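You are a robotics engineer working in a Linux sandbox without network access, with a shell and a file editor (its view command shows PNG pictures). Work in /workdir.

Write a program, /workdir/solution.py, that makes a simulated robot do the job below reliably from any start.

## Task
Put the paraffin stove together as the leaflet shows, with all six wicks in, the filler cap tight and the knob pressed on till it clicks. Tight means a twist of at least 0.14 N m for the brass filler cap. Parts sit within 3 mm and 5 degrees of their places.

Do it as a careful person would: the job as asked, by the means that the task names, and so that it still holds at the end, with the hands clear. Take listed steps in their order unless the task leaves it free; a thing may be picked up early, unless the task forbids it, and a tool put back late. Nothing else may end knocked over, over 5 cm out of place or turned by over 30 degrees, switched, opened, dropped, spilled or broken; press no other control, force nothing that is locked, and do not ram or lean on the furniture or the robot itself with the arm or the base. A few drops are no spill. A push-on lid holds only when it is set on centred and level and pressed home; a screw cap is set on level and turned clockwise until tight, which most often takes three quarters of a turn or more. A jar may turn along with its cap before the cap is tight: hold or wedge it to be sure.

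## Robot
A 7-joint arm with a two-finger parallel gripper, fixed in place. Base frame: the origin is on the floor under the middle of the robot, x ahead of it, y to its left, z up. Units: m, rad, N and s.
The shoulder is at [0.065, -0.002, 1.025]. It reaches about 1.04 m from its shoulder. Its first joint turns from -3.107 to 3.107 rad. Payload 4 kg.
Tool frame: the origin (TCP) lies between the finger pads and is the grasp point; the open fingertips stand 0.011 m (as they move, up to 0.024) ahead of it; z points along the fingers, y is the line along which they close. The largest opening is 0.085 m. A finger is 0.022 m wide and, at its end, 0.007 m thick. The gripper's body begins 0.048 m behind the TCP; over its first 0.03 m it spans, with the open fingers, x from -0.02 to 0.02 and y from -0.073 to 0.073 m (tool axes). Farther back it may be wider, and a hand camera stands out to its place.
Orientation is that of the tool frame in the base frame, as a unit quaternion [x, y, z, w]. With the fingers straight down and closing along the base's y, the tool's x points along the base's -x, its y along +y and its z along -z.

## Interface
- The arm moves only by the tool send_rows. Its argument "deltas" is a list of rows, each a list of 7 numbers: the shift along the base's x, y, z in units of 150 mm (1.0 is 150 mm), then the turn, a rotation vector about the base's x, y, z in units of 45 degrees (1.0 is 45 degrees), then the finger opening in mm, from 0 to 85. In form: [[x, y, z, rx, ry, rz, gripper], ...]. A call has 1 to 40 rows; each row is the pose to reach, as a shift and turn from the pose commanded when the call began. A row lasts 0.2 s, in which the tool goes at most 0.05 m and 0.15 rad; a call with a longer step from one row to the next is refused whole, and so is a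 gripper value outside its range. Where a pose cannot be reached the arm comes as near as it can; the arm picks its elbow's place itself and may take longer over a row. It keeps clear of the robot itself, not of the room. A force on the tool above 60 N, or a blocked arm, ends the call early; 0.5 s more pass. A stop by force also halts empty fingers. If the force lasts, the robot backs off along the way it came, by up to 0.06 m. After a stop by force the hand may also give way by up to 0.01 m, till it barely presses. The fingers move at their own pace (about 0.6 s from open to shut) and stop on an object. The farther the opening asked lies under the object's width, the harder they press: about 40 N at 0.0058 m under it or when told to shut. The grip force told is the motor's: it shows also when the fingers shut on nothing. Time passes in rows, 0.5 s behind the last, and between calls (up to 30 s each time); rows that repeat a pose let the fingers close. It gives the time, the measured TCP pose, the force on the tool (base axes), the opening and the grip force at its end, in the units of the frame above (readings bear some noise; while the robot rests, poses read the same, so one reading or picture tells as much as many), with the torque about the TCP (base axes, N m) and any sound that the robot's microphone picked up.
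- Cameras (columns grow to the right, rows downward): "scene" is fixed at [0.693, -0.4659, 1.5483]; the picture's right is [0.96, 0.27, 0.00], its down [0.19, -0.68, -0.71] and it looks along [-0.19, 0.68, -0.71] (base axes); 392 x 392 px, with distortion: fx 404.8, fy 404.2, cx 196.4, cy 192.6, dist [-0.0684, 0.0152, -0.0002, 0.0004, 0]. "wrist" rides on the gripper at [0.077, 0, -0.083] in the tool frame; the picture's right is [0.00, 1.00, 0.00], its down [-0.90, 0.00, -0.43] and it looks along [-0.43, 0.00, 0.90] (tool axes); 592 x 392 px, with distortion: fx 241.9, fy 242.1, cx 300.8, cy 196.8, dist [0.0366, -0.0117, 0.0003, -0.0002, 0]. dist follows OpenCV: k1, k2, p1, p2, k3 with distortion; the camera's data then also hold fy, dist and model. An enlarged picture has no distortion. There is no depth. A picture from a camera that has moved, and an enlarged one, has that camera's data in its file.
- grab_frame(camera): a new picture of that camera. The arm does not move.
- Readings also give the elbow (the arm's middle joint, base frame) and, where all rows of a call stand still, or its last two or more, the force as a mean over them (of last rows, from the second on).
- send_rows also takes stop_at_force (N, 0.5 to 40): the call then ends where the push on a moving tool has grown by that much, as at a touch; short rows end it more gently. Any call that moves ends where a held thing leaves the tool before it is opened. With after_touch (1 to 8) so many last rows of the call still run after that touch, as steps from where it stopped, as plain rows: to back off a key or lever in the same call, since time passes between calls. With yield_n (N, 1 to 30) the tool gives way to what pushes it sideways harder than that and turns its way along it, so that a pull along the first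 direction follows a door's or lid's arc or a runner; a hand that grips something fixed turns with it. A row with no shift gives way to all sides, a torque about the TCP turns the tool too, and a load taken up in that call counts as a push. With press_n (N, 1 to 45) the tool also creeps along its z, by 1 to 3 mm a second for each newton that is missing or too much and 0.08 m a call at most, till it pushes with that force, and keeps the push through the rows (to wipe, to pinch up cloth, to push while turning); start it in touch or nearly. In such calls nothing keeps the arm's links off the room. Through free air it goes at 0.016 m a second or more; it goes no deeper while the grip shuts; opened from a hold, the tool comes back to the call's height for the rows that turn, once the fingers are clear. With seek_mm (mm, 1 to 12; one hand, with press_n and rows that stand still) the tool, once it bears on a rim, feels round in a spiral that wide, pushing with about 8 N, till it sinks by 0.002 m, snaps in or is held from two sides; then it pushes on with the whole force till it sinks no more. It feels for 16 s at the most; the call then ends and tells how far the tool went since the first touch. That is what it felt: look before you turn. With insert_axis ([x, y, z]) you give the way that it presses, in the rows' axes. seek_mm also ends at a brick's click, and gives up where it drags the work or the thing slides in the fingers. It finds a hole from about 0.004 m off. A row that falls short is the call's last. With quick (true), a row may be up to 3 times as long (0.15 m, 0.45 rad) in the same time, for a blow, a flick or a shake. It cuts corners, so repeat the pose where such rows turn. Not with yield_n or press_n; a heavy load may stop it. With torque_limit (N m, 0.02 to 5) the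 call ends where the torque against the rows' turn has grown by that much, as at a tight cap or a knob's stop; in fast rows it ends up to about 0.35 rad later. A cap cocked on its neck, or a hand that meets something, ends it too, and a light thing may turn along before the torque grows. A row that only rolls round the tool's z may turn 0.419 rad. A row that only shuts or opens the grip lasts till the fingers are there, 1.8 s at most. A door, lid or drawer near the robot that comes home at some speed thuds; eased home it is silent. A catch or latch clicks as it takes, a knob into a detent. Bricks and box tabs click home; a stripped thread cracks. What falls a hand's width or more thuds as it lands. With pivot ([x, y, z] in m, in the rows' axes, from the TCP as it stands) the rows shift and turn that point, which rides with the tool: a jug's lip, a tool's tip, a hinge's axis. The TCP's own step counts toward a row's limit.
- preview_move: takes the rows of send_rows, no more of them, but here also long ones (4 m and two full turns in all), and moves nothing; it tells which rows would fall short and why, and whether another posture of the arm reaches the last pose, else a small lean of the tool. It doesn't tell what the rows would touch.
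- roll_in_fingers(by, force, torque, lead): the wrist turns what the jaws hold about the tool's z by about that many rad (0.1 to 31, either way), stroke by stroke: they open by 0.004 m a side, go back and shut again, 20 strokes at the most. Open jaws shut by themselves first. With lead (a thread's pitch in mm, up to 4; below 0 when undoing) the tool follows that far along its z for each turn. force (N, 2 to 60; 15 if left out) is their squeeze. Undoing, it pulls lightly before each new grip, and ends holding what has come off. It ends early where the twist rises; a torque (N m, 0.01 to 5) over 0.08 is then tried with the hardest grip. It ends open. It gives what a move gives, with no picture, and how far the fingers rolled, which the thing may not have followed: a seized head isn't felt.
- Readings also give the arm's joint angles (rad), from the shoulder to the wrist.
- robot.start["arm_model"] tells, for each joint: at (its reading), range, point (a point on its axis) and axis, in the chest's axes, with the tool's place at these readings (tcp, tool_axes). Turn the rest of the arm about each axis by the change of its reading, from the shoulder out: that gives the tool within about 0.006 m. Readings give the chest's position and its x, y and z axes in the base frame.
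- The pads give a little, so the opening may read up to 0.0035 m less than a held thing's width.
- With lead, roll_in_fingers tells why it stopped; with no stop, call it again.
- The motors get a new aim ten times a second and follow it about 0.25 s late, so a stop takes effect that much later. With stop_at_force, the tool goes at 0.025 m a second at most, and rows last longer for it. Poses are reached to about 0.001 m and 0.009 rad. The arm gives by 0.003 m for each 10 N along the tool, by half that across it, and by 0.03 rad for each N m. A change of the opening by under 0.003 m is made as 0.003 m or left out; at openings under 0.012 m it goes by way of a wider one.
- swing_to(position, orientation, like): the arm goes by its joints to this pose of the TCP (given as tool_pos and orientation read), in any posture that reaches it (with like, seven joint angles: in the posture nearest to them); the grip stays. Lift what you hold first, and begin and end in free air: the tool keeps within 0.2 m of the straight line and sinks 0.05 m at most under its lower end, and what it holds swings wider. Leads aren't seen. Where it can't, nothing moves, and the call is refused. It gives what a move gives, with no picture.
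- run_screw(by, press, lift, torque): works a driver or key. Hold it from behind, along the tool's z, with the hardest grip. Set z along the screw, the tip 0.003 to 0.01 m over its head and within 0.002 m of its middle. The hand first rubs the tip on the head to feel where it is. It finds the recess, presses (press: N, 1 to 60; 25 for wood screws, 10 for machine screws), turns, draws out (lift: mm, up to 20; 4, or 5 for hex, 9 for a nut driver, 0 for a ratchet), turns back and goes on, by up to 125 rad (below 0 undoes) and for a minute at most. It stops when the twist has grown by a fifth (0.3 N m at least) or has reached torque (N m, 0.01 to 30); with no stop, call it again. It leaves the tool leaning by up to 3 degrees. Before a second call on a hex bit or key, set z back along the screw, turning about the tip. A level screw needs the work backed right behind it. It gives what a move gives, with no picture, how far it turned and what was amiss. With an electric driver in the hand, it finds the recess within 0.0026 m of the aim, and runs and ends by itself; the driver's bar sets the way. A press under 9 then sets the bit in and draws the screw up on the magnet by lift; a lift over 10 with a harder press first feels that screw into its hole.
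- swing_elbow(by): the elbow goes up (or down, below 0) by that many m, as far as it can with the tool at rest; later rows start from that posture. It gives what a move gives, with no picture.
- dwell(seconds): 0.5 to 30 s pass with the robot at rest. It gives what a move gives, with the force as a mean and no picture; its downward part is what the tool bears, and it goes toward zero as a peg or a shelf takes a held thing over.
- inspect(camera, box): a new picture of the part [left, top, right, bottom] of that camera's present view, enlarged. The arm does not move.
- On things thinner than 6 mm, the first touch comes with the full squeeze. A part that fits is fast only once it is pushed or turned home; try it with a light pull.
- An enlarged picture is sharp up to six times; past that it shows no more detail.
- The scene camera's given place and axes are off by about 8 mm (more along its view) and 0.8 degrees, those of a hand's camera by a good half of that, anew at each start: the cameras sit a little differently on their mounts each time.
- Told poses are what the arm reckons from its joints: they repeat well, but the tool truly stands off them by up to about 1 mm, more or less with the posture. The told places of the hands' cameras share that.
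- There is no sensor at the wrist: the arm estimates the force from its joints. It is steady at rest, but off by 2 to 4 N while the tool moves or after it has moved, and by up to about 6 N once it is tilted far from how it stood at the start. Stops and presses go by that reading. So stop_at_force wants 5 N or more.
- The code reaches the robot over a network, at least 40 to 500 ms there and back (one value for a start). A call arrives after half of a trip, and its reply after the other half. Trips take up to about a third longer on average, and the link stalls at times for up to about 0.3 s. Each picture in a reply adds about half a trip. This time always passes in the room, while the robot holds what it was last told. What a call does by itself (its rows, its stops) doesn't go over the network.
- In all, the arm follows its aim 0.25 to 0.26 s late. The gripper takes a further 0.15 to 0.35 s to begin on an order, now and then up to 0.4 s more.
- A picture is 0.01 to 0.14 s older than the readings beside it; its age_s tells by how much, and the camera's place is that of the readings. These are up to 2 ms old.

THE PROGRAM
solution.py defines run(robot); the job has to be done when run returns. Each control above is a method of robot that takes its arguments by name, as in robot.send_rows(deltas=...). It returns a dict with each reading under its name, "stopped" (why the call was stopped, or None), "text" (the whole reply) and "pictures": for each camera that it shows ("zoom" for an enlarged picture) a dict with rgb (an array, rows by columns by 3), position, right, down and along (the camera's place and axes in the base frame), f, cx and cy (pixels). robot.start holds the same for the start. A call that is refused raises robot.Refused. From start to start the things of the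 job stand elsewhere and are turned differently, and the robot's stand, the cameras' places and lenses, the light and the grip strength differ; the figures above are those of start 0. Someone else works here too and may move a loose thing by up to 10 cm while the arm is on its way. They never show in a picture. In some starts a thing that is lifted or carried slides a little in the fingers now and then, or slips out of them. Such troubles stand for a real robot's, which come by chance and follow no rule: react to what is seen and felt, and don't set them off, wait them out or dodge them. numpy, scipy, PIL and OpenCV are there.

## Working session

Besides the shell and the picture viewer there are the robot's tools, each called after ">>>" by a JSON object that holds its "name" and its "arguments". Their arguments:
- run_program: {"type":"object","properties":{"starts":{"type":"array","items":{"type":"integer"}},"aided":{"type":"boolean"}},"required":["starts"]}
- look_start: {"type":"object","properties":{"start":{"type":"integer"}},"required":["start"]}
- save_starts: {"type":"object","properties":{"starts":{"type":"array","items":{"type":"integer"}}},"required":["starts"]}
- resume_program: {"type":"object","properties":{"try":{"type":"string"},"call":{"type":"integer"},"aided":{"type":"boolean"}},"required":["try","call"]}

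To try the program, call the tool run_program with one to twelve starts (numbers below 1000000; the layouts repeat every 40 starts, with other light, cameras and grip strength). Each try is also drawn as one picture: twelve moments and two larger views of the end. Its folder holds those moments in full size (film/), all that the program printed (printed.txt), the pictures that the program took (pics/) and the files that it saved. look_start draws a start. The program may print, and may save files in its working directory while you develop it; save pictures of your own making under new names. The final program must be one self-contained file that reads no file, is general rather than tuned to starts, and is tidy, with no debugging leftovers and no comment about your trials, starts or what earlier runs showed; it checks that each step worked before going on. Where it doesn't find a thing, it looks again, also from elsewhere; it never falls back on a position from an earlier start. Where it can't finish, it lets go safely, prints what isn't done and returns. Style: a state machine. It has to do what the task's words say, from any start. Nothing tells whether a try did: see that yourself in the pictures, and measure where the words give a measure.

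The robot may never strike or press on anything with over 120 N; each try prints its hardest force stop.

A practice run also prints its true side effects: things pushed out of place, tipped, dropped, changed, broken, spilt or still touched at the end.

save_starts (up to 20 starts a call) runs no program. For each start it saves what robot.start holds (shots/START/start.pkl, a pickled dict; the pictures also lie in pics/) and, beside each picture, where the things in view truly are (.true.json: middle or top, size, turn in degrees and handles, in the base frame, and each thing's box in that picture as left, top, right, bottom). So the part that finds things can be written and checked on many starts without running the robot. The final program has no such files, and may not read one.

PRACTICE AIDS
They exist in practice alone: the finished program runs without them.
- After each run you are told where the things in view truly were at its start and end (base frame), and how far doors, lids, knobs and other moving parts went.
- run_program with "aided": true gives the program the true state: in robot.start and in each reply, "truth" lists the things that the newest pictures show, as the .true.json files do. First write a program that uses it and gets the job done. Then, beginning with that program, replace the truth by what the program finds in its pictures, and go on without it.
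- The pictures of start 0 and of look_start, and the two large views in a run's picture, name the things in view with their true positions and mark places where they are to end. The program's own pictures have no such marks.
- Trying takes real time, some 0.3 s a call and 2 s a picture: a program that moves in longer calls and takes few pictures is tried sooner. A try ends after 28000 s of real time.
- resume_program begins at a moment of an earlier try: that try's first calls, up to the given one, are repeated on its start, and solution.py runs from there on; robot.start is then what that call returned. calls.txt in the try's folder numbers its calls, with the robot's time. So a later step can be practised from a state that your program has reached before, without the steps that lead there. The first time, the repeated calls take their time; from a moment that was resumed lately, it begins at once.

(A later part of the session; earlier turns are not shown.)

```bash
cd /workdir && cat src/d_*.py src/e_*.py
```

```text
# ---------------------------------------------------------------- pictures

def fingertip(width):
    """How far the fingertips stand ahead of the TCP at this opening."""
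    return np.sqrt(0.0575 ** 2 - (width / 2 - 0.0057) ** 2) - 0.033


def finger_boxes(width):
    """Boxes in the tool frame round what the wrist camera sees of the hand."""
    tip, half = fingertip(width), width / 2
    one_side = np.array([
        [[-0.012, half - 0.0005, tip - 0.040], [0.012, half + 0.009, tip + 0.001]],
        [[-0.009, half, tip - 0.040], [0.009, half + 0.016, tip - 0.004]],
        [[-0.020, max(half - 0.008, 0.003), -0.1], [0.020, 0.075, tip - 0.039]],
        [[-0.030, 0.0, -0.1], [0.030, 0.04, -0.066]]])
    return np.vstack([one_side, one_side * [1, -1, 1]])


# Points on edges in a shape's frame and in the camera's, with their normals in the picture, their cues, and how much
# of their length shows.
Edges = namedtuple("Edges", "points local normals cues weights")


class Mount:
    """Where a camera truly sits, seen from where the robot tells that it sits."""

    def __init__(self):
        self.offset = np.eye(4)


class View:
    """A picture, with its camera and the hand that shows in it."""

    def __init__(self, picture, mount, tool=None, width=None):
        self.rgb = picture["rgb"]
        self.focal, self.centre = picture["f"], np.array([picture["cx"], picture["cy"]])
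        self.size = np.array(self.rgb.shape[1::-1])
        self.told = frame(picture["position"])
        u, _, vt = np.linalg.svd(np.transpose([picture["right"], picture["down"], picture["along"]]))
        self.told[:3, :3] = u @ vt
        self.mount, self.tool, self.width = mount, tool, width
        self._layers = {}

    @property
    def camera(self):
        return self.told @ self.mount.offset

    @cached_property
    def smooth(self):
        return cv2.GaussianBlur(self.rgb.astype(np.float32), (0, 0), 1.1)

    @cached_property
    def _edges(self):
        """The picture's edge pixels, and the direction across each in units of a bin."""
        tone = np.sqrt(self.smooth + 10) * 250
        dx, dy = cv2.Sobel(tone, -1, 1, 0), cv2.Sobel(tone, -1, 0, 1)
        xx, xy, yy = (dx * dx).sum(2), (dx * dy).sum(2), (dy * dy).sum(2)
        strength = np.sqrt(xx + yy)
        across = np.arctan2(2 * xy, xx - yy) / 2
        floor = np.clip(np.percentile(strength, 25), 30, 150)
        slope = [np.clip(strength * part(across), -32000, 32000).astype(np.int16) for part in (np.cos, np.sin)]
        return cv2.Canny(*slope, 2.5 * floor, 5 * floor, L2gradient=True) > 0, across * EDGE_BINS / np.pi

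    def region_of(self, seeds):
        """The smooth patches of the picture in which these points lie."""
        tone = np.log(cv2.GaussianBlur(self.smooth, (0, 0), 0.8) + 25)
        slope = norm(np.dstack([cv2.Sobel(tone, -1, 1, 0), cv2.Sobel(tone, -1, 0, 1)])) / 8
        smooth = cv2.erode((slope < 0.035).astype(np.uint8), np.ones((3, 3)))
        labels = cv2.connectedComponents(smooth, connectivity=4)[1]
        pixels = self.project(seeds)
        columns, rows = pixels[self.holds(pixels)].astype(int).T
        votes = np.bincount(labels[rows, columns], minlength=labels.max() + 1)
        votes[0] = 0
        return cv2.dilate((votes >= 4)[labels].astype(np.uint8), np.ones((5, 5))) > 0

    def layer(self, index):
        """Each pixel's distance from the nearest edge of one direction, or from the nearest pixel of one colour."""
        if index not in self._layers:
            if index < EDGE_BINS:
                edges, across = self._edges
                marked = edges & (abs(wrap(across - index, EDGE_BINS)) < 0.85)
            else:
                marked = list(COLOURS.values())[index - EDGE_BINS](*cv2.split(self.smooth))
            self._layers[index] = np.minimum(cv2.distanceTransform((~marked).astype(np.uint8), cv2.DIST_L2, 3), 999)
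        return self._layers[index]

    def pixels(self, local):
        """Where points given in the camera's frame fall in the picture."""
        return local[..., :2] / np.maximum(local[..., 2:], 1e-3) * self.focal + self.centre

    def project(self, points):
        return self.pixels(apply(inverse(self.camera), points))

    def holds(self, pixels, margin=2):
        return ((pixels >= margin) & (pixels < self.size - 1 - margin)).all(-1)

    def looks(self, colour, points):
        """Which of these points show in that colour."""
        pixels = self.project(points)
        columns, rows = np.clip(pixels, 0, self.size - 1).astype(int).T
        return self.holds(pixels) & COLOURS[colour](*self.smooth[rows, columns].T)

    def on_plane(self, pixels, z):
        """The points at height z that these pixels show."""
        rays = np.c_[(pixels - self.centre) / self.focal, np.ones(len(pixels))] @ self.camera[:3, :3].T
        return origin(self.camera) + rays * (z - self.camera[2, 3]) / np.minimum(rays[:, 2:], -1e-3)

    def unhidden(self, points, rods):
        """Which points neither the hand nor one of these solids hides."""
        eye = origin(self.camera)
        hidden = behind_rods(points, eye, rods)
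        if self.tool is not None:
            to_tool = inverse(self.tool)
            hidden |= behind_boxes(apply(to_tool, points), apply(to_tool, eye), finger_boxes(self.width))
        return ~hidden

    def edges_of(self, shape, pose, blockers):
        """The edges of a shape that are not hidden."""
        edges = shape.edges_from(apply(inverse(pose), origin(self.camera)))
        edges = edges[self.unhidden(apply(pose, edges[:, 0:3]), np.vstack([place_rods(pose, shape.rods), blockers]))]
        to_camera = inverse(self.camera) @ pose
        local = apply(to_camera, edges[:, 0:3])
        sight_plane = np.cross(unit(local), edges[:, 3:6] @ to_camera[:3, :3].T)
        sight_plane *= np.sign((sight_plane * (edges[:, 6:9] @ to_camera[:3, :3].T)).sum(1) + 1e-12)[:, None]
        return Edges(edges[:, 0:3], local, unit(sight_plane[:, :2]), edges[:, 9:12], norm(sight_plane))

    def paints_of(self, shape, pose, blockers):
        """The colour marks of a shape that are not hidden: points in the camera's frame, and layers."""
        paints = np.vstack([shape.paints, shape.halos_from(apply(inverse(pose), origin(self.camera)))])
        points = apply(pose, paints[:, :3])
        seen = self.unhidden(points, np.vstack([place_rods(pose, shape.rods), blockers]))
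        return apply(inverse(self.camera), points[seen]), paints[seen, 3].astype(int)

    def agreement(self, local, layers, weights, shifts, tolerance):
        """For each shift of these marks: the weight of those that agree with the picture, and of those in it."""
        hits, counts = np.zeros(len(shifts)), np.zeros(len(shifts))
        shifts = (shifts @ self.camera[:3, :3]).astype(np.float32)
        for index in np.unique(layers):
            marks, weight = local[layers == index].astype(np.float32), weights[layers == index].astype(np.float32)
            x, y, z = (marks[:, k, None] + shifts[:, k] for k in range(3))
            scale = np.float32(self.focal) / np.maximum(z, 1e-3)
            u, v = x * scale + np.float32(self.centre[0]), y * scale + np.float32(self.centre[1])
            distance = cv2.remap(self.layer(index), u, v, cv2.INTER_NEAREST, borderValue=-1)
            limit = np.float32(tolerance) * scale * (1 if index < EDGE_BINS else 0.5) + 1.2
            inside = distance >= 0
            hits += weight @ (np.maximum(1 - (distance / limit) ** 2, 0) * inside)
            counts += weight @ inside
        return np.array([hits, counts])

    def find_edges(self, pixels, normals, cues, reach):
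        """Looks along each normal, up to reach pixels either way, for an edge: its offset, and a weight."""
        steps = np.arange(-np.ceil(reach) - 1, np.ceil(reach) + 1.1, 0.5)
        line = (pixels[:, None] + steps[:, None] * normals[:, None]).astype(np.float32)
        colours = cv2.remap(self.smooth, line[..., 0], line[..., 1], cv2.INTER_LINEAR)
        fall = (colours[:, :-4] - colours[:, 4:]) / 2
        strength = np.where(cues.any(1)[:, None], (fall * cues[:, None]).sum(2), norm(fall) * 0.8)
        before, here, after = strength[:, :-2], strength[:, 1:-1], strength[:, 2:]
        steps = steps[3:-3]
        peaks = (here >= before) & (here > after) & (here > 1.2)
        merit = np.sqrt(np.maximum(here, 0)) * peaks * np.exp(-0.7 * (steps / reach) ** 2)
        best = np.arange(len(pixels)), merit.argmax(1)
        bend = np.minimum(before[best] - 2 * here[best] + after[best], -1e-6)
        offsets = steps[best[1]] + 0.25 * (before[best] - after[best]) / bend * peaks[best]
        inside = self.holds(line[:, 0]) & self.holds(line[:, -1])
        return offsets, peaks[best] * inside * np.minimum(here[best] / 5, 1)


# ---------------------------------------------------------------- finding shapes in pictures

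NO_RODS = np.zeros((0, 9))
NO_SHIFT = np.zeros((1, 3))
CELL = 0.09


class Match(namedtuple("Match", "score size pose")):
    """A pose of a shape, the share of its edges and colours that the pictures confirm, and how much of it shows."""

    @property
    def merit(self):
        return (self.score - 0.1) * self.size


def best_of(matches):
    return max(matches, key=lambda found: found.merit, default=Match(0, 0, None))


def match(views, shape, pose, shifts=NO_SHIFT, tolerance=0.7 * MM, blockers=NO_RODS):
    """Tries a shape at each shift from a pose and gives the best."""
    edge, paint = np.zeros((2, len(shifts))), np.zeros((2, len(shifts)))
    box = np.array(list(product(*zip(shifts.min(0) - shape.extent, shifts.max(0) + shape.extent))))
    for view in views:
        corners = view.project(apply(pose, shape.middle) + box)
        if (corners.max(0) < 0).any() or (corners.min(0) > view.size).any():
            continue
        edges = view.edges_of(shape, pose, blockers)
        bins = np.round(np.arctan2(*edges.normals.T[::-1]) * EDGE_BINS / np.pi).astype(int) % EDGE_BINS
        edge += view.agreement(edges.local, bins, edges.weights, shifts, tolerance)
        local, layers = view.paints_of(shape, pose, blockers)
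        paint += view.agreement(local, layers, np.ones(len(layers)), shifts, tolerance)
    few = 0.06 * (len(shape.edges) + 2 * len(shape.sides))
    scores = edge[0] / (edge[1] + few) * (paint[0] + 1) / (paint[1] + 1.5)
    best = scores.argmax()
    return Match(scores[best], edge[1, best], moved(pose, shifts[best]))


def best_match(views, shape, poses, shifts=NO_SHIFT, tolerance=0.7 * MM, blockers=NO_RODS):
    return best_of(match(views, shape, pose, shifts, tolerance, blockers) for pose in poses)


def sight(view, shape, pose, reach, blockers):
    """Pairs a shape's edge points with edges in a picture, each given as a plane through the camera."""
    edges = view.edges_of(shape, pose, blockers)
    points, local, normals, cues, weights = (part[view.holds(view.pixels(edges.local))] for part in edges)
    if not len(points):
        return view, points, local, weights
    pixels, pixel_size = view.pixels(local), np.median(local[:, 2]) / view.focal
    offsets, strengths = view.find_edges(pixels, normals, cues, max(reach / pixel_size, 1.5))
    rays = (pixels + offsets[:, None] * normals - view.centre) / view.focal
    planes = unit(np.c_[normals, -(normals * rays).sum(1)])
    return view, points, planes, weights * strengths / (0.4 * MM + pixel_size) ** 2


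def fit(views, shape, pose, play, pivot=None, blockers=NO_RODS, reaches=(1.5, 1, 0.6, 0.5), apparent=None):
    """Moves a shape till its edges lie on those in the pictures.

    play tells how far the pose may be off: three shifts (mm) and three turns (degrees) in the frame pivot.
    reaches tell how far (mm) edges are looked for in each round. Given the pose at which the shape appears in each
    single view, the camera's mount is fitted too.
    """
    pivot = pose if pivot is None else pivot
    mount = views[0].mount
    play = np.r_[play, (4, 4, 8, 0.6, 0.6, 0.6) if apparent else np.zeros(6)] * np.tile(np.repeat([MM, DEG], 3), 2)
    change = np.r_[np.zeros(6), origin(mount.offset), rotvec_of(mount.offset)]
    fitted = pose
    for number, reach in enumerate(np.multiply(reaches, MM)):
        apart = apparent and number == 0
        sights = [sight(view, shape, apparent[k] if apart else fitted, reach, blockers) for k, view in enumerate(views)]
        for softness in (30, 10, 3, 1, 1, 1) if apart else (1, 1, 1, 1):
            matrix, vector = np.eye(12), -change / np.maximum(play, 1e-9) * (play > 0)
            for view, points, planes, weights in sights:
                to_camera = inverse(view.camera)
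                local = apply(to_camera @ fitted, points)
                errors = (local * planes).sum(1)
                pivot_planes = planes @ (to_camera @ pivot)[:3, :3]
                levers = apply(inverse(pivot) @ fitted, points) - change[:3]
                slopes = play * np.c_[pivot_planes, np.cross(levers, pivot_planes), -planes, -np.cross(local, planes)]
                weighted = slopes.T * (weights / (1 + (3 * errors / reach / softness) ** 2))
                matrix, vector = matrix + weighted @ slopes, vector - weighted @ errors
            change += play * np.linalg.solve(matrix, vector)
            fitted = pivot @ frame(change[0:3], change[3:6]) @ inverse(pivot) @ pose
            if apparent:
                mount.offset = frame(change[6:9], change[9:12])
    return match(views, shape, fitted, blockers=blockers)


def scan(views, shape, stances, cells, step, count, ground=None, blockers=NO_RODS):
    """Tries a shape in each stance all over these cells, resting on the ground. Gives the best matches that differ."""
    found, best = [], []
    for cell, stance in product(cells, stances):
        pose, shifts = moved(stance, cell), grid(CELL / 2, step)
        if ground:
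            lifts = ground.lifts(apply(pose, shape.surface(1.6 * step)), shifts)
            pose, shifts[:, 2] = moved(pose, UP * lifts.mean()), lifts - lifts.mean()
        found.append(match(views, shape, pose, shifts, step * 0.7, blockers))
    for candidate in sorted(found, key=lambda other: -other.merit):
        if len(best) < count and all(abs(apply(candidate.pose, shape.skin) - apply(other.pose, shape.skin)).max()
                                     > 4 * step for other in best):
            best.append(candidate)
    return best


def settle(views, shape, pose, reach, turn=0.0, blockers=NO_RODS):
    """Fits a thing that rests as in this pose, but may stand up to reach away and be turned up to turn."""
    step = max(reach / 12, 0.8 * MM)
    poses = [turned(pose, UP * angle, apply(pose, shape.middle)) for angle in np.arange(-turn, turn + 1e-6, 2 * DEG)]
    rough = best_match(views, shape, poses, grid(reach, step), max(step, 1.2 * MM), blockers).pose
    play = (3, 3, 0.3, 0, 0, 2 if turn else 0)
    stayed, shifted = (fit(views, shape, start, play, frame(apply(start, shape.middle)), blockers)
                       for start in (pose, rough))
    return stayed if stayed.score > shifted.score - 0.02 else shifted


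def polish(views, shape, pose, step, spins, blockers):
    """Fits a thing in all its freedoms, from a pose that is off by a step or two and by any of these spins."""
    cube = np.array(list(product((-1, -0.5, 0, 0.5, 1), repeat=3)))
    pose = best_match(views, shape, [pose @ spin(angle) for angle in spins], cube * step, step * 0.7, blockers).pose
    for size in (step, 0.6 * step, 0.35 * step):
        turns = grid(1, 1) * size / shape.extent * 1.3
        poses = [pose @ turned(np.eye(4), turn, shape.middle) for turn in turns]
        pose = best_match(views, shape, poses, cube * size * 1.5, max(size * 0.7, MM), blockers).pose
    play = (2, 2, 2, 4, 4, 3 if len(spins) > 1 else 0)
    return fit(views, shape, pose, play, pose @ frame(shape.middle), blockers)


# ---------------------------------------------------------------- the arm

UPPER_ARM, FOREARM, WRIST_TO_TCP = 0.4208, 0.3143, 0.31
LONGEST_REACH = 0.72    # from the shoulder to the middle of the wrist
ROW_TURN = 0.13
GRIP_DEPTH = 8 * MM     # from the point that is gripped to the fingertips


class Trouble(Exception):
    """A step did not go as planned."""


class Slipped(Trouble):
    """The part has left the fingers."""


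class FellShort(Trouble):
    """The arm cannot take a pose from its present posture."""


def wrist_of(tool):
    """The middle of the wrist, from the shoulder."""
    return origin(tool) - WRIST_TO_TCP * axis(tool) - SHOULDER


def strain(tool):
    """How awkward a tool pose is for the arm with its elbow up; infinite where it is out of reach."""
    wrist = wrist_of(tool)
    stretch = norm(wrist)
    if not 0.27 < stretch < LONGEST_REACH:
        return np.inf
    side = compass(bearing(wrist) + np.pi / 2)
    droop = np.arccos((FOREARM ** 2 + stretch ** 2 - UPPER_ARM ** 2) / (2 * FOREARM * stretch))
    forearm = apply(frame(rotvec=side * droop), wrist / stretch)
    bend, hinge = angle_between(forearm, axis(tool)), np.cross(forearm, axis(tool))
    backward = angle_between(hinge, side) > 1.8
    roll = angle_between(-hinge if backward else hinge, -tool[:3, 1])
    if bend > 2.0 or roll > 2.8:
        return np.inf
    return (max(stretch - 0.68, 0) * 25 + max(bend - 1.7, 0) * 3 + max(0.4 - bend, 0) * 4 + 1.5 * backward
            + 0.15 * roll + max(roll - 2.1, 0) * 2)


def within_reach(tool, pivot=(0, 0, 0)):
    """Leans a tool pose toward the robot, about a point in the tool's frame, as far as the arm needs to reach it."""
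    side = compass(azimuth_of(origin(tool)) - np.pi / 2)
    for angle in np.arange(0, 45, 2) * DEG:
        leaning = turned(tool, side * angle, apply(tool, pivot)) if angle else tool
        if norm(wrist_of(leaning)) < LONGEST_REACH - 0.02 * (angle > 0):
            return leaning
    return tool


def drawn_back(tool, distance):
    return moved(tool, -axis(tool) * distance)


def hand_balls(width):
    """Balls (centre in the tool frame, radius) that fill the hand at this opening."""
    tip, half = fingertip(width) / MM, width / 2 / MM
    finger = [(x, half + 3.5, tip - back, 3.8) for x in (-7.5, 0, 7.5) for back in (3.5, 10, 17, 25, 33)]
    finger += [(0, half + 7.5, tip - back, 6) for back in (13, 21, 29, 37)]
    finger += [(x, half + 7, tip - 50, 10) for x in (-9, 9)] + [(x, half / 2 + 11, -55, 10) for x in (-9, 9)]
    finger += [(0, half + 20, tip - 50, 10), (0, 38 + 0.6 * half, -50, 10), (0, 52 + 0.25 * half, -70, 12)]
    finger += [(0, 20, -75, 25), (70, 25, -168, 22)]
    body = [(0, 0, z, 47) for z in (-118, -160, -210, -260, -310)]
    body += [(84, 0, -94, 19), (57, 0, -105, 9), (-48, 0, -95, 24)]
    return np.vstack([finger, np.multiply(finger, (1, -1, 1, 1)), body]) * MM


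def place_balls(pose, balls):
    return np.c_[apply(pose, balls[:, :3]), balls[:, 3]]


def blend(a, b, shares):
    """Poses between two tool poses. The hand turns the way that does not wind up its wrist."""
    azimuth_a, azimuth_b = azimuth_of(origin(a)), azimuth_of(origin(b))
    turn = wrap(heading_of(b) - azimuth_b) - wrap(heading_of(a) - azimuth_a) + wrap(azimuth_b - azimuth_a)
    if abs(wrap(turn)) < 0.5:
        turn = wrap(turn)
    rest = rotvec_of(inverse(spin(turn) @ a) @ b)
    poses = [spin(turn * share) @ a @ frame(rotvec=rest * share) for share in shares]
    for pose, share in zip(poses, shares):
        pose[:3, 3] = origin(a) + (origin(b) - origin(a)) * share
    return poses


def turn_along(poses):
    return sum(norm(rotvec_of(inverse(a) @ b)) for a, b in zip(poses, poses[1:]))


class Arm:
    """The robot's controls and cameras, in poses of the base frame."""

    def __init__(self, robot):
        self.robot = robot
        self.sounds = []
        self.holding = False
        self._read(robot.start)
        self.opening = min(self.width, 0.085)
        self.mount = Mount()
        self.finder = View(robot.start["pictures"]["wrist"], self.mount)
        self.camera_in_tool = inverse(self.tool) @ self.finder.told

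    def _read(self, reply):
        self.tool = self.aim = frame(reply["tool_pos"], Rotation.from_quat(reply["orientation"]).as_rotvec())
        self.force, self.width = np.array(reply["wrist_force"]), reply["gripper_width"]
        self.sounds.append(str(reply.get("heard") or ""))
        if self.holding and (self.width < 0.6 * MM or "left the tool" in (reply["stopped"] or "")):
            self.holding = False
            raise Slipped("the part has left the fingers")
        return reply

    def has_heard(self, word):
        return any(word in sound for sound in self.sounds)

    def _send(self, poses, **options):
        """Sends one row for each pose. Gives the reason if the robot stopped, and the number of rows that it tried."""
        rows = [[*(origin(pose) - origin(self.aim)) / 0.15, *rotvec_of(pose @ inverse(self.aim)) / (np.pi / 4),
                 self.opening / MM] for pose in poses]
        reply = self._read(self.robot.send_rows(deltas=np.array(rows).tolist(), **options))
        short = re.search(r"out of reach\D*(\d+)", reply["text"])
        tried = int(short[1]) if short else len(poses)
        if short and not reply["stopped"]:
            self.aim = poses[tried - 1]
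        return reply["stopped"], tried

    def follow(self, waypoints, step, leeway, **options):
        """Goes through these poses, falling short by leeway at most. Gives the reason if the robot stopped."""
        poses = []
        for a, b in zip([self.aim, *waypoints], waypoints):
            turn = turn_along(blend(a, b, np.linspace(0, 1, 5)))
            count = int(max(norm(origin(b) - origin(a)) / step, turn / ROW_TURN)) + 1
            poses += blend(a, b, np.arange(1, count + 1) / count)
        while poses:
            batch = poses[:38 if turn_along(poses[:38]) < 2.7 else 20]
            stopped, tried = self._send(batch + batch[-1:] * (len(batch) == len(poses)), **options)
            if stopped:
                return stopped
            if norm(origin(self.aim) - origin(self.tool)) + 0.1 * turn_along([self.aim, self.tool]) > leeway:
                raise FellShort("the arm fell short")
            poses = poses[tried:]
        return None

    def move(self, *waypoints, step=0.045):
        stopped = self.follow(waypoints, step, 0.025)
        if stopped:
            raise Trouble(stopped)

    def feel(self, pose, limit=6):
        """Goes gently to a pose and stops at a touch. Tells whether there was one."""
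        return self.follow([pose], 4 * MM, 5 * MM, stop_at_force=limit) is not None

    def rise(self, height):
        self.move(within_reach(moved(self.tool, UP * height)), step=0.01)

    def nudge(self, shift):
        """Shifts the aim a little and waits, so that the force read is the one at rest."""
        self._send([moved(self.aim, shift)] * 2)

    def set_opening(self, opening):
        self.holding, self.opening = False, opening
        self._send([self.aim])

    def swing_to(self, pose):
        """Goes to a pose by the joints, ending with the elbow up and the wrist unwound."""
        azimuth = azimuth_of(origin(pose))
        like = [azimuth, 0.3, 0.0, 1.4, 0.0, 1.3, float(wrap(heading_of(pose) - azimuth))]
        orientation = Rotation.from_matrix(pose[:3, :3]).as_quat()
        self._read(self.robot.swing_to(position=origin(pose).tolist(), orientation=orientation.tolist(), like=like))

    def screw(self, turns, torque, lead):
        """Turns what lies between the fingers clockwise. Tells whether the twist rose to the torque."""
        reply = self._read(self.robot.roll_in_fingers(by=2 * np.pi * turns, force=20, torque=torque, lead=lead))
        self.opening = min(self.width, 0.085)
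        return "torque" in (reply["stopped"] or "")

    def photo(self, points=None, margin=0.0):
        """A wrist picture, enlarged to these points and a margin round them."""
        size = self.finder.size
        low, high = np.zeros(2), size
        if points is not None:
            local = apply(inverse(self.tool @ self.camera_in_tool @ self.mount.offset), points)
            pixels = np.clip(self.finder.pixels(local), 0, size)
            middle = (pixels.min(0) + pixels.max(0)) / 2
            half = np.ptp(pixels, axis=0) * 0.52 + margin * self.finder.focal / max(np.median(local[:, 2]), 0.05)
            half = size * np.clip((half / size).max(), 1 / 11, 1 / 2)
            middle = np.clip(middle, half, size - half)
            low, high = middle - half, middle + half
        reply = self.robot.inspect(camera="wrist", box=np.r_[low, high].round().astype(int).tolist())
        return View(reply["pictures"]["zoom"], self.mount, self.tool, self.width)

    def scene(self):
        return View(self.robot.grab_frame(camera="scene")["pictures"]["scene"], Mount())
```

```bash
cd /workdir && cat src/f_*.py
```

```text
# ---------------------------------------------------------------- the room

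class Thing:
    """Something on the table. Its pose is None while it is not known where it is."""

    def __init__(self, kind):
        self.kind, self.shape = kind, kind.shape
        self.pose = None
        self.last_seen = None   # where its middle was when it got lost
        self.base = None        # the tank or rack that it stands in
        self.step = None        # the step on whose seat it sits

    @property
    def rods(self):
        return place_rods(self.pose, self.shape.rods)

    @property
    def skin(self):
        return apply(self.pose, self.shape.skin)

    @property
    def middle(self):
        return apply(self.pose, self.shape.middle)

    def lose(self):
        if self.pose is not None:
            self.last_seen = self.middle
        self.pose = self.base = self.step = None


class Ground:
    """Maps of the table with these things on it: how high they rise, and how far it is from bare table's border."""

    STEP = 2.5 * MM

    def __init__(self, room, things):
        self.table, self.corner = room.table, room.map_points[0, :2]
        free = cv2.resize(room.free.astype(np.uint8), None, fx=MAP_STEP / self.STEP, fy=MAP_STEP / self.STEP)
        self.heights = np.full(free.shape, room.table, np.float32)
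        for thing in things:
            points = apply(thing.pose, thing.shape.surface(0.8 * self.STEP))
            np.maximum.at(self.heights, self._cells(points), points[:, 2])
        bare = (free > 0) & ~ndimage.binary_fill_holes(self.heights > room.table + MM)
        self.clearances = ndimage.distance_transform_edt(bare) * self.STEP
        self.on_table = free > 0

    def _cells(self, points):
        cells = np.clip((points[..., :2] - self.corner) / self.STEP + 0.5, 0, len(self.heights) - 1).astype(int)
        return cells[..., 0], cells[..., 1]

    def lifts(self, points, shifts=NO_SHIFT):
        """For each level shift of these points: how far they have to rise to rest on the ground."""
        return (self.heights[self._cells(points[:, None] + shifts)] - points[:, 2:]).max(0)

    def clearance(self, points):
        return self.clearances[self._cells(points)]

    def hazard(self, points):
        """How bad it would be if something fell at these places: least on bare table, most beside the table."""
        return np.exp(-self.clearance(points) / 0.03) + 4 * ~self.on_table[self._cells(points)]


MAP_STEP = 0.01


class Room:
    """What is known of the table and the things on it."""

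    def __init__(self):
        self.table = 0.74       # the usual height, till it is measured
        self.tank, self.rack = Thing(TANK), Thing(RACK)
        self.parts = [Thing(step.kind) for step in STEPS]
        self.clutter = NO_RODS  # a fence round all that is not part of the job
        self.map_points = self.free = None

    def known(self, without=()):
        return [t for t in (self.tank, self.rack, *self.parts) if t.pose is not None and t not in without]

    def rods(self, without=()):
        return np.vstack([NO_RODS, *(thing.rods for thing in self.known(without))])

    def obstacles(self, without=()):
        return np.vstack([self.rods(without), self.clutter])

    def ground(self, without=()):
        return Ground(self, self.known(without))

    def relocate(self, thing, pose):
        """Gives a thing a new pose and takes along what stands in it."""
        for part in self.parts:
            if part.base is thing:
                part.pose = pose @ inverse(thing.pose) @ part.pose
        thing.pose = pose

    def seated(self, kind=None):
        return [part for part in self.parts if part.step is not None and kind in (None, part.kind)]

    def loose(self, kind=None):
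        return [part for part in self.parts if part.step is None and kind in (None, part.kind)]

    def open_steps(self, kind=None):
        taken = [part.step for part in self.seated()]
        return [step for step in STEPS if kind in (None, step.kind) and not any(step is other for other in taken)]

    def stove(self):
        """The shape of the tank with all that sits on it."""
        shape = Shape()
        for thing in (self.tank, *self.seated()):
            shape.include(thing.shape, inverse(self.tank.pose) @ thing.pose)
        return shape

    def seat(self, step):
        """Where the step's part belongs. The pan support goes where the ring truly lies."""
        seat = self.tank.pose @ frame(step.seat * MM)
        for ring in self.seated(RING) if step.kind is PAN else ():
            seat[:2, 3] = ring.pose[:2, 3]
        return seat

    def is_on_seat(self, pose, step):
        seat, symmetry = self.seat(step), step.kind.symmetry
        off = origin(pose) - origin(seat)
        off[2] -= np.clip(off[2], -step.sink * MM, 0)
        return (norm(off) < 2.6 * MM and tilt_of(pose) < 4 * DEG
                and (not symmetry or abs(wrap(yaw(pose) - yaw(seat), symmetry)) < 4 * DEG))

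    def empty_holes(self):
        """The poses of things that would stand in the rack's empty holes."""
        holes = [] if self.rack.pose is None else rack_holes(self.rack.pose)
        return [hole for hole in holes if all(flat_distance(origin(hole), origin(part.pose)) > 0.015
                                              for part in self.parts if part.base is self.rack)]

    def has_space_for(self, thing, pose):
        """Whether a thing at this pose would keep out of the table and of all other things."""
        rods = self.rods(without=[thing, *(part for part in self.parts if part.base is thing)])
        points = apply(pose, thing.shape.surface(thing.shape.extent / 6))
        depths = np.minimum(rod_distances(points, rods).min(1), points[:, 2] - self.table)
        return np.percentile(depths, 10) > -2.5 * MM

    def map_clutter(self, views):
        """Fences off whatever else stands on the table, as high as the pictures allow it to be."""
        levels = np.arange(0, 0.31, 0.02)
        points = grid(0.7, MAP_STEP) + at_height(origin(self.tank.pose), self.table)
        square = (round(len(points) ** 0.5),) * 2
        rods = self.rods()
        columns = columns_over(rods)
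        spans = norm(points[:, None, :2] - columns[:, :2])
        gaps = (spans - columns[:, 2]).min(1)
        seeds = points[(gaps > 0.012) & (gaps < 0.024)]
        empty, seen = np.zeros((len(levels), len(points)), bool), np.zeros(len(points), bool)
        for view in views:
            visible = seeds[view.unhidden(seeds, rods)]
            bare = view.region_of(visible[view.looks("grey", visible)])
            red, _, blue = cv2.split(view.smooth)
            low = cv2.erode((red > 1.75 * blue + 5).astype(np.uint8), np.ones((3, 3))) > 0
            for k, level in enumerate(levels):
                pixels = view.project(points + UP * level)
                inside = np.nonzero(view.holds(pixels))[0]
                inside = inside[view.unhidden(points[inside] + UP * level, NO_RODS if k else rods)]
                across, down = pixels[inside].astype(int).T
                empty[k, inside] |= bare[down, across] | (low[down, across] & (k > 0))
                seen[inside] |= k == 0
        shadows = (spans - 1.25 * columns[:, 2]).min(1) < 0.022
        free = (empty[0] | shadows).reshape(square)
        taken = ndimage.binary_opening(seen.reshape(square) & ~free, np.ones((3, 3)))
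        fence = np.nonzero((taken & ndimage.binary_dilation(free, iterations=3)).ravel())[0]
        toward_robot = points[fence] + np.linspace(0.03, 0.3, 28)[:, None, None] * unit(SHOULDER - points[fence])
        cells = np.clip((toward_robot - points[0])[..., :2] / MAP_STEP, 0, square[0] - 1).round().astype(int)
        fence = fence[empty[0].reshape(square)[cells[..., 0], cells[..., 1]].any(0)]
        heights = np.where(empty.any(0), levels[empty.argmax(0)], levels[-1])
        self.clutter = np.array([[*points[k], *UP, heights[k], 0, MAP_STEP / 2] for k in fence]).reshape(-1, 9)
        self.map_points, self.free = points, ndimage.binary_closing(free, np.ones((3, 3)))


def rack_holes(pose):
    return [pose @ frame(hole * MM) for hole in RACK_HOLES]


# ---------------------------------------------------------------- ways through the room

def crowding(balls, rods, table):
    """A cost that grows as these balls come near the rods or the table, and steeply once they would touch."""
    rods = rods[norm(rods[:, :2] - balls[0, :2]) < 0.27 + rods[:, 8] + rods[:, 6] * norm(rods[:, 3:5])]
    over_table = np.where(balls[:, 3] > 6 * MM, balls[:, 2] - table, np.inf)
    gaps = (np.minimum(rod_distances(balls[:, :3], rods).min(1, initial=1), over_table) - balls[:, 3]) / MM
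    wanted = 7 + balls[:, 3] / MM * 0.6
    return 3 * (np.maximum(1 - gaps / wanted, 0) ** 2).max() + np.clip(1 - gaps.min(), 0, 30)


def lift_needed(balls, columns, floor, margin):
    """How far these balls have to rise to be over the floor, and to pass over the columns with this margin."""
    columns = columns[norm(columns[:, :2] - balls[0, :2]) < 0.35 + columns[:, 2]]
    aside = norm(balls[:, None, :2] - columns[:, :2]) - columns[:, 2]
    room = (balls[:, 3:] + margin) ** 2 - np.maximum(aside, 0) ** 2
    rise = columns[:, 3] + np.sqrt(np.maximum(room, 0)) - balls[:, 2:3]
    return max((floor + balls[:, 3] - balls[:, 2]).max(), rise[room > 0].max(initial=-np.inf))


def arch_over(heights, spacing):
    """Heights, at least those given, that rise once and sink once and are nowhere very steep."""
    apart = abs(np.subtract.outer(*[np.arange(len(heights))] * 2))
    raised = (heights - 1.5 * spacing * np.maximum(apart - 1, 0)).max(1)
    return np.minimum(np.maximum.accumulate(raised), np.maximum.accumulate(raised[::-1])[::-1])


def route(start, goal, balls, columns, table, spacing, ground=None):
    """Tool poses that lead from above the start, over everything, to above the goal.

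    Given the ground, the way keeps the last ball, which stands for the load, over bare table where it can.
    """
    travel = (origin(goal) - origin(start))[:2]
    length = max(norm(travel), 0.2 * turn_along(blend(start, goal, np.linspace(0, 1, 5))))
    shares = np.linspace(0, 1, int(length / spacing) + 2)
    straight = blend(start, goal, shares)
    aside = compass(bearing(travel) + np.pi / 2) * min(0.3 * norm(travel), 0.1)
    lowest = balls[place_balls(start, balls)[:, 2].argmin(), :3]
    choices = []
    for early, late in sorted(product(range(-2, 3), repeat=2), key=norm):
        bows = 3 * shares * (1 - shares) * (early * (1 - shares) + late * shares)
        poses = [moved(pose, aside * bow) for pose, bow in zip(straight, bows)]
        heights = np.array([pose[2, 3] + lift_needed(place_balls(pose, balls), columns, table + 0.035, 0.012)
                            for pose in poses])
        heights[[0, -1]] = np.maximum(heights[[0, -1]], (start[2, 3], goal[2, 3]))
        poses = [within_reach(moved(pose, UP * (z - pose[2, 3])), lowest)
                 for pose, z in zip(poses, arch_over(heights, spacing))]
        path = np.array([apply(pose, balls[-1, :3]) for pose in (start, *poses, goal)])
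        hazard = ground.hazard(path[1:]) * (0.5 + 10 * (path[1:, 2] - table)) if ground else 0
        cost = (norm(np.diff(path, axis=0)) * (0.5 + hazard)).sum()
        out_of_reach = sum(np.isinf(strain(pose)) for pose in poses[1:])
        choices.append((cost + out_of_reach, poses))
        if not ground and not out_of_reach and heights.max() < table + 0.38:
            break
    return min(choices, key=lambda choice: choice[0])[1]


def viewpoint(point, distance, heading, arm, room, slant=16 * DEG):
    """A tool pose from which the wrist camera looks down on a point, clear of the fingers, with about this heading."""
    sight_line = apply(frame(rotvec=(0, -12 * DEG, 0)), UP)
    rods, balls, choices = room.obstacles(), hand_balls(arm.opening), []
    for turn, pitch, extra in product(np.arange(-90, 91, 15) * DEG, np.arange(0, 51, 8) * DEG, (0, 0.06, 0.12)):
        tool = hand_down((0, 0, 0), heading + turn, pitch)
        tool = moved(tool, point - apply(tool, origin(arm.camera_in_tool) + sight_line * (distance + extra)))
        choices.append((strain(tool) + 1.5 * abs(turn) + 3 * abs(pitch - slant) + 12 * extra, tool))
    cost, tool = cheapest(choices, lambda pose: 3 * crowding(place_balls(pose, balls + (0, 0, 0, 0.02)), rods, 0))
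    if np.isinf(cost):
        raise Trouble("there is no place to look from")
    return tool


def cheapest(choices, surcharge, bound=np.inf):
    """Of these pairs of a cost and a choice, the one that is cheapest with its surcharge, if it is under the bound."""
    best = (bound, None)
    for cost, choice in sorted(choices, key=lambda pair: pair[0]):
        if cost >= best[0]:
            break
        best = min(best, (cost + surcharge(choice), choice), key=lambda pair: pair[0])
    return best


# ---------------------------------------------------------------- how to grip a part, and where to take it

OPEN_BY, RELEASE_BY = 14 * MM, 9 * MM   # how much wider than a part the jaws are on the way to it, and on leaving it
STEEPEST = 56 * DEG                     # between the fingers and the vertical

# held: the part's pose in the tool's frame once the jaws are shut. Grips of one family hold the part alike.
Grip = namedtuple("Grip", "tool held width family")
Setting = namedtuple("Setting", "tool on_seat")


def turns_by(period):
    return np.arange(0, 2 * np.pi - 1e-6, period or 15 * DEG)


def resting(shape, rotvec):
    """The shape, turned, with its middle over the origin and its lowest point level with it."""
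    pose = frame(rotvec=rotvec) @ frame(-shape.middle)
    return moved(pose, -UP * apply(pose, shape.skin)[:, 2].min())


class Planner:
    """Finds how to take a part to its seat or, failing that, to a place from where it can be taken there."""

    def __init__(self, room, part, step, failed, detours):
        self.part, self.kind, self.table, self.failed = part, part.kind, room.table, failed
        self.rods, self.ground = room.obstacles(without=[part]), room.ground(without=[part])
        seat = room.seat(step)
        self.goals = [(0.05 * lift, moved(seat, UP * lift * MM), True) for lift in range(0, step.drop + 1, 7)]
        self.goals += [(cost + 3 * detours, pose, False) for cost, pose in self.resting_places(room.map_points)]

    def resting_places(self, points):
        """Poses on bare table, each with a cost, from which the part is easy to take to its seat."""
        shape, ground = self.kind.shape, self.ground
        costs = (40 * np.maximum(shape.extent + 0.04 - ground.clearance(points), 0)
                 + 2 * norm((points - self.part.middle)[:, :2])
                 + 15 * np.maximum(abs(norm((points - SHOULDER)[:, :2]) - 0.52) - 0.06, 0))
        for _ in range(3):
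            spot, cost = points[costs.argmin()], costs.min()
            costs[norm(points - spot) < 0.08] = np.inf
            stances = [(4, np.zeros(3))] if self.kind is not LEG else []
            if 90 in self.kind.tilts:
                stances += [(8, compass(azimuth_of(spot) + (turn + 90) * DEG) * np.pi / 2)
                            for turn in (90, 130, -90, -130)]
            for extra, rotvec in stances:
                pose = moved(resting(shape, rotvec), spot)
                if ground.clearance(apply(pose, shape.skin)).min() > 0.008:
                    yield cost + extra, pose

    def grips(self):
        """Ways to grip the part as it lies, each with what it costs in itself."""
        kind = self.kind
        for lean, (number, hold) in product(range(-175, 181, 5), enumerate(kind.holds)):
            if not hold.leans[0] <= abs(lean) <= hold.leans[1]:
                continue
            width, contact = hold.width * MM, np.multiply(hold.contact, MM)
            tip, slew = fingertip(width), turned(np.eye(4), np.multiply(hold.slew, DEG), contact)
            own = hand_down(contact, 0, lean * DEG) @ frame(UP * (GRIP_DEPTH - tip))
            corners = [(x, side * (width / 2 + gap), tip) for x in (-0.011, 0, 0.011) for side in (-1, 1)
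                       for gap in np.array([2, 7, 13]) * MM]
            for turn in turns_by(kind.grip_turn):
                tool = self.part.pose @ spin(turn) @ slew @ own
                slope = np.pi - tilt_of(tool)
                if slope < STEEPEST:
                    lift = max(self.ground.lifts(apply(tool, corners))[0] + np.clip(width / 8, MM, 2.5 * MM), 0)
                    if lift < (5.5 + 7 * np.sin(slope)) * MM:
                        cost = hold.cost + 0.02 * abs(lean - kind.lean / DEG) + 0.1 * lift / MM
                        held = moved(inverse(spin(turn) @ own), -tool[2, :3] * lift)
                        family = (lean, number, turn if kind.symmetry else 0, round(lift / 0.004))
                        yield cost + 3 * abs(tool[2, 1]) * (lift > 0), Grip(moved(tool, UP * lift), held, width, family)

    def crowding(self, tool, opening):
        """How crowded the hand is at a pose and on the way by which it comes there."""
        balls = hand_balls(opening)
        return crowding(place_balls(tool, np.vstack([balls, balls[::2] - (0, 0, 0.03, 0)])), self.rods, self.table)

    def awkwardness(self, tool):
        """What a pose costs the arm, and more if one like it has gone wrong."""
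        alike = [other for other in self.failed
                 if norm(origin(other) - origin(tool)) < 0.04 and turn_along([tool, other]) < 0.5]
        return strain(tool) + min(strain(drawn_back(tool, 0.04)), 3) + 2 * len(alike)

    def best_setting(self, held, width, bound=np.inf):
        """The cost of setting down a part that is held so, and how to do it."""
        best = (bound, None)
        for cost, pose, on_seat in sorted(self.goals, key=lambda goal: goal[0]):
            if cost < best[0]:
                tools = [pose @ spin(turn) @ inverse(held) for turn in turns_by(self.kind.symmetry)]
                choices = [(cost + self.awkwardness(tool) + on_seat * 0.15 * max(-pitch_of(tool) / DEG - 5, 0),
                            Setting(tool, on_seat)) for tool in tools if np.pi - tilt_of(tool) < STEEPEST]
                found = cheapest(choices, lambda setting: self.crowding(setting.tool, width + RELEASE_BY), best[0])
                best = found if found[1] else best
        return best

    def best_grip(self):
        """The cost of the best grip with what follows from it, and the grip."""
        settings = {}

        def surcharge(grip):
            cost = self.crowding(grip.tool, grip.width + OPEN_BY)
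            if cost < 12 and grip.family not in settings:
                settings[grip.family] = self.best_setting(grip.held, grip.width, 30)[0]
            return 1.5 * cost + settings.get(grip.family, 30)

        return cheapest([(cost + self.awkwardness(grip.tool), grip) for cost, grip in self.grips()], surcharge, 30)
```

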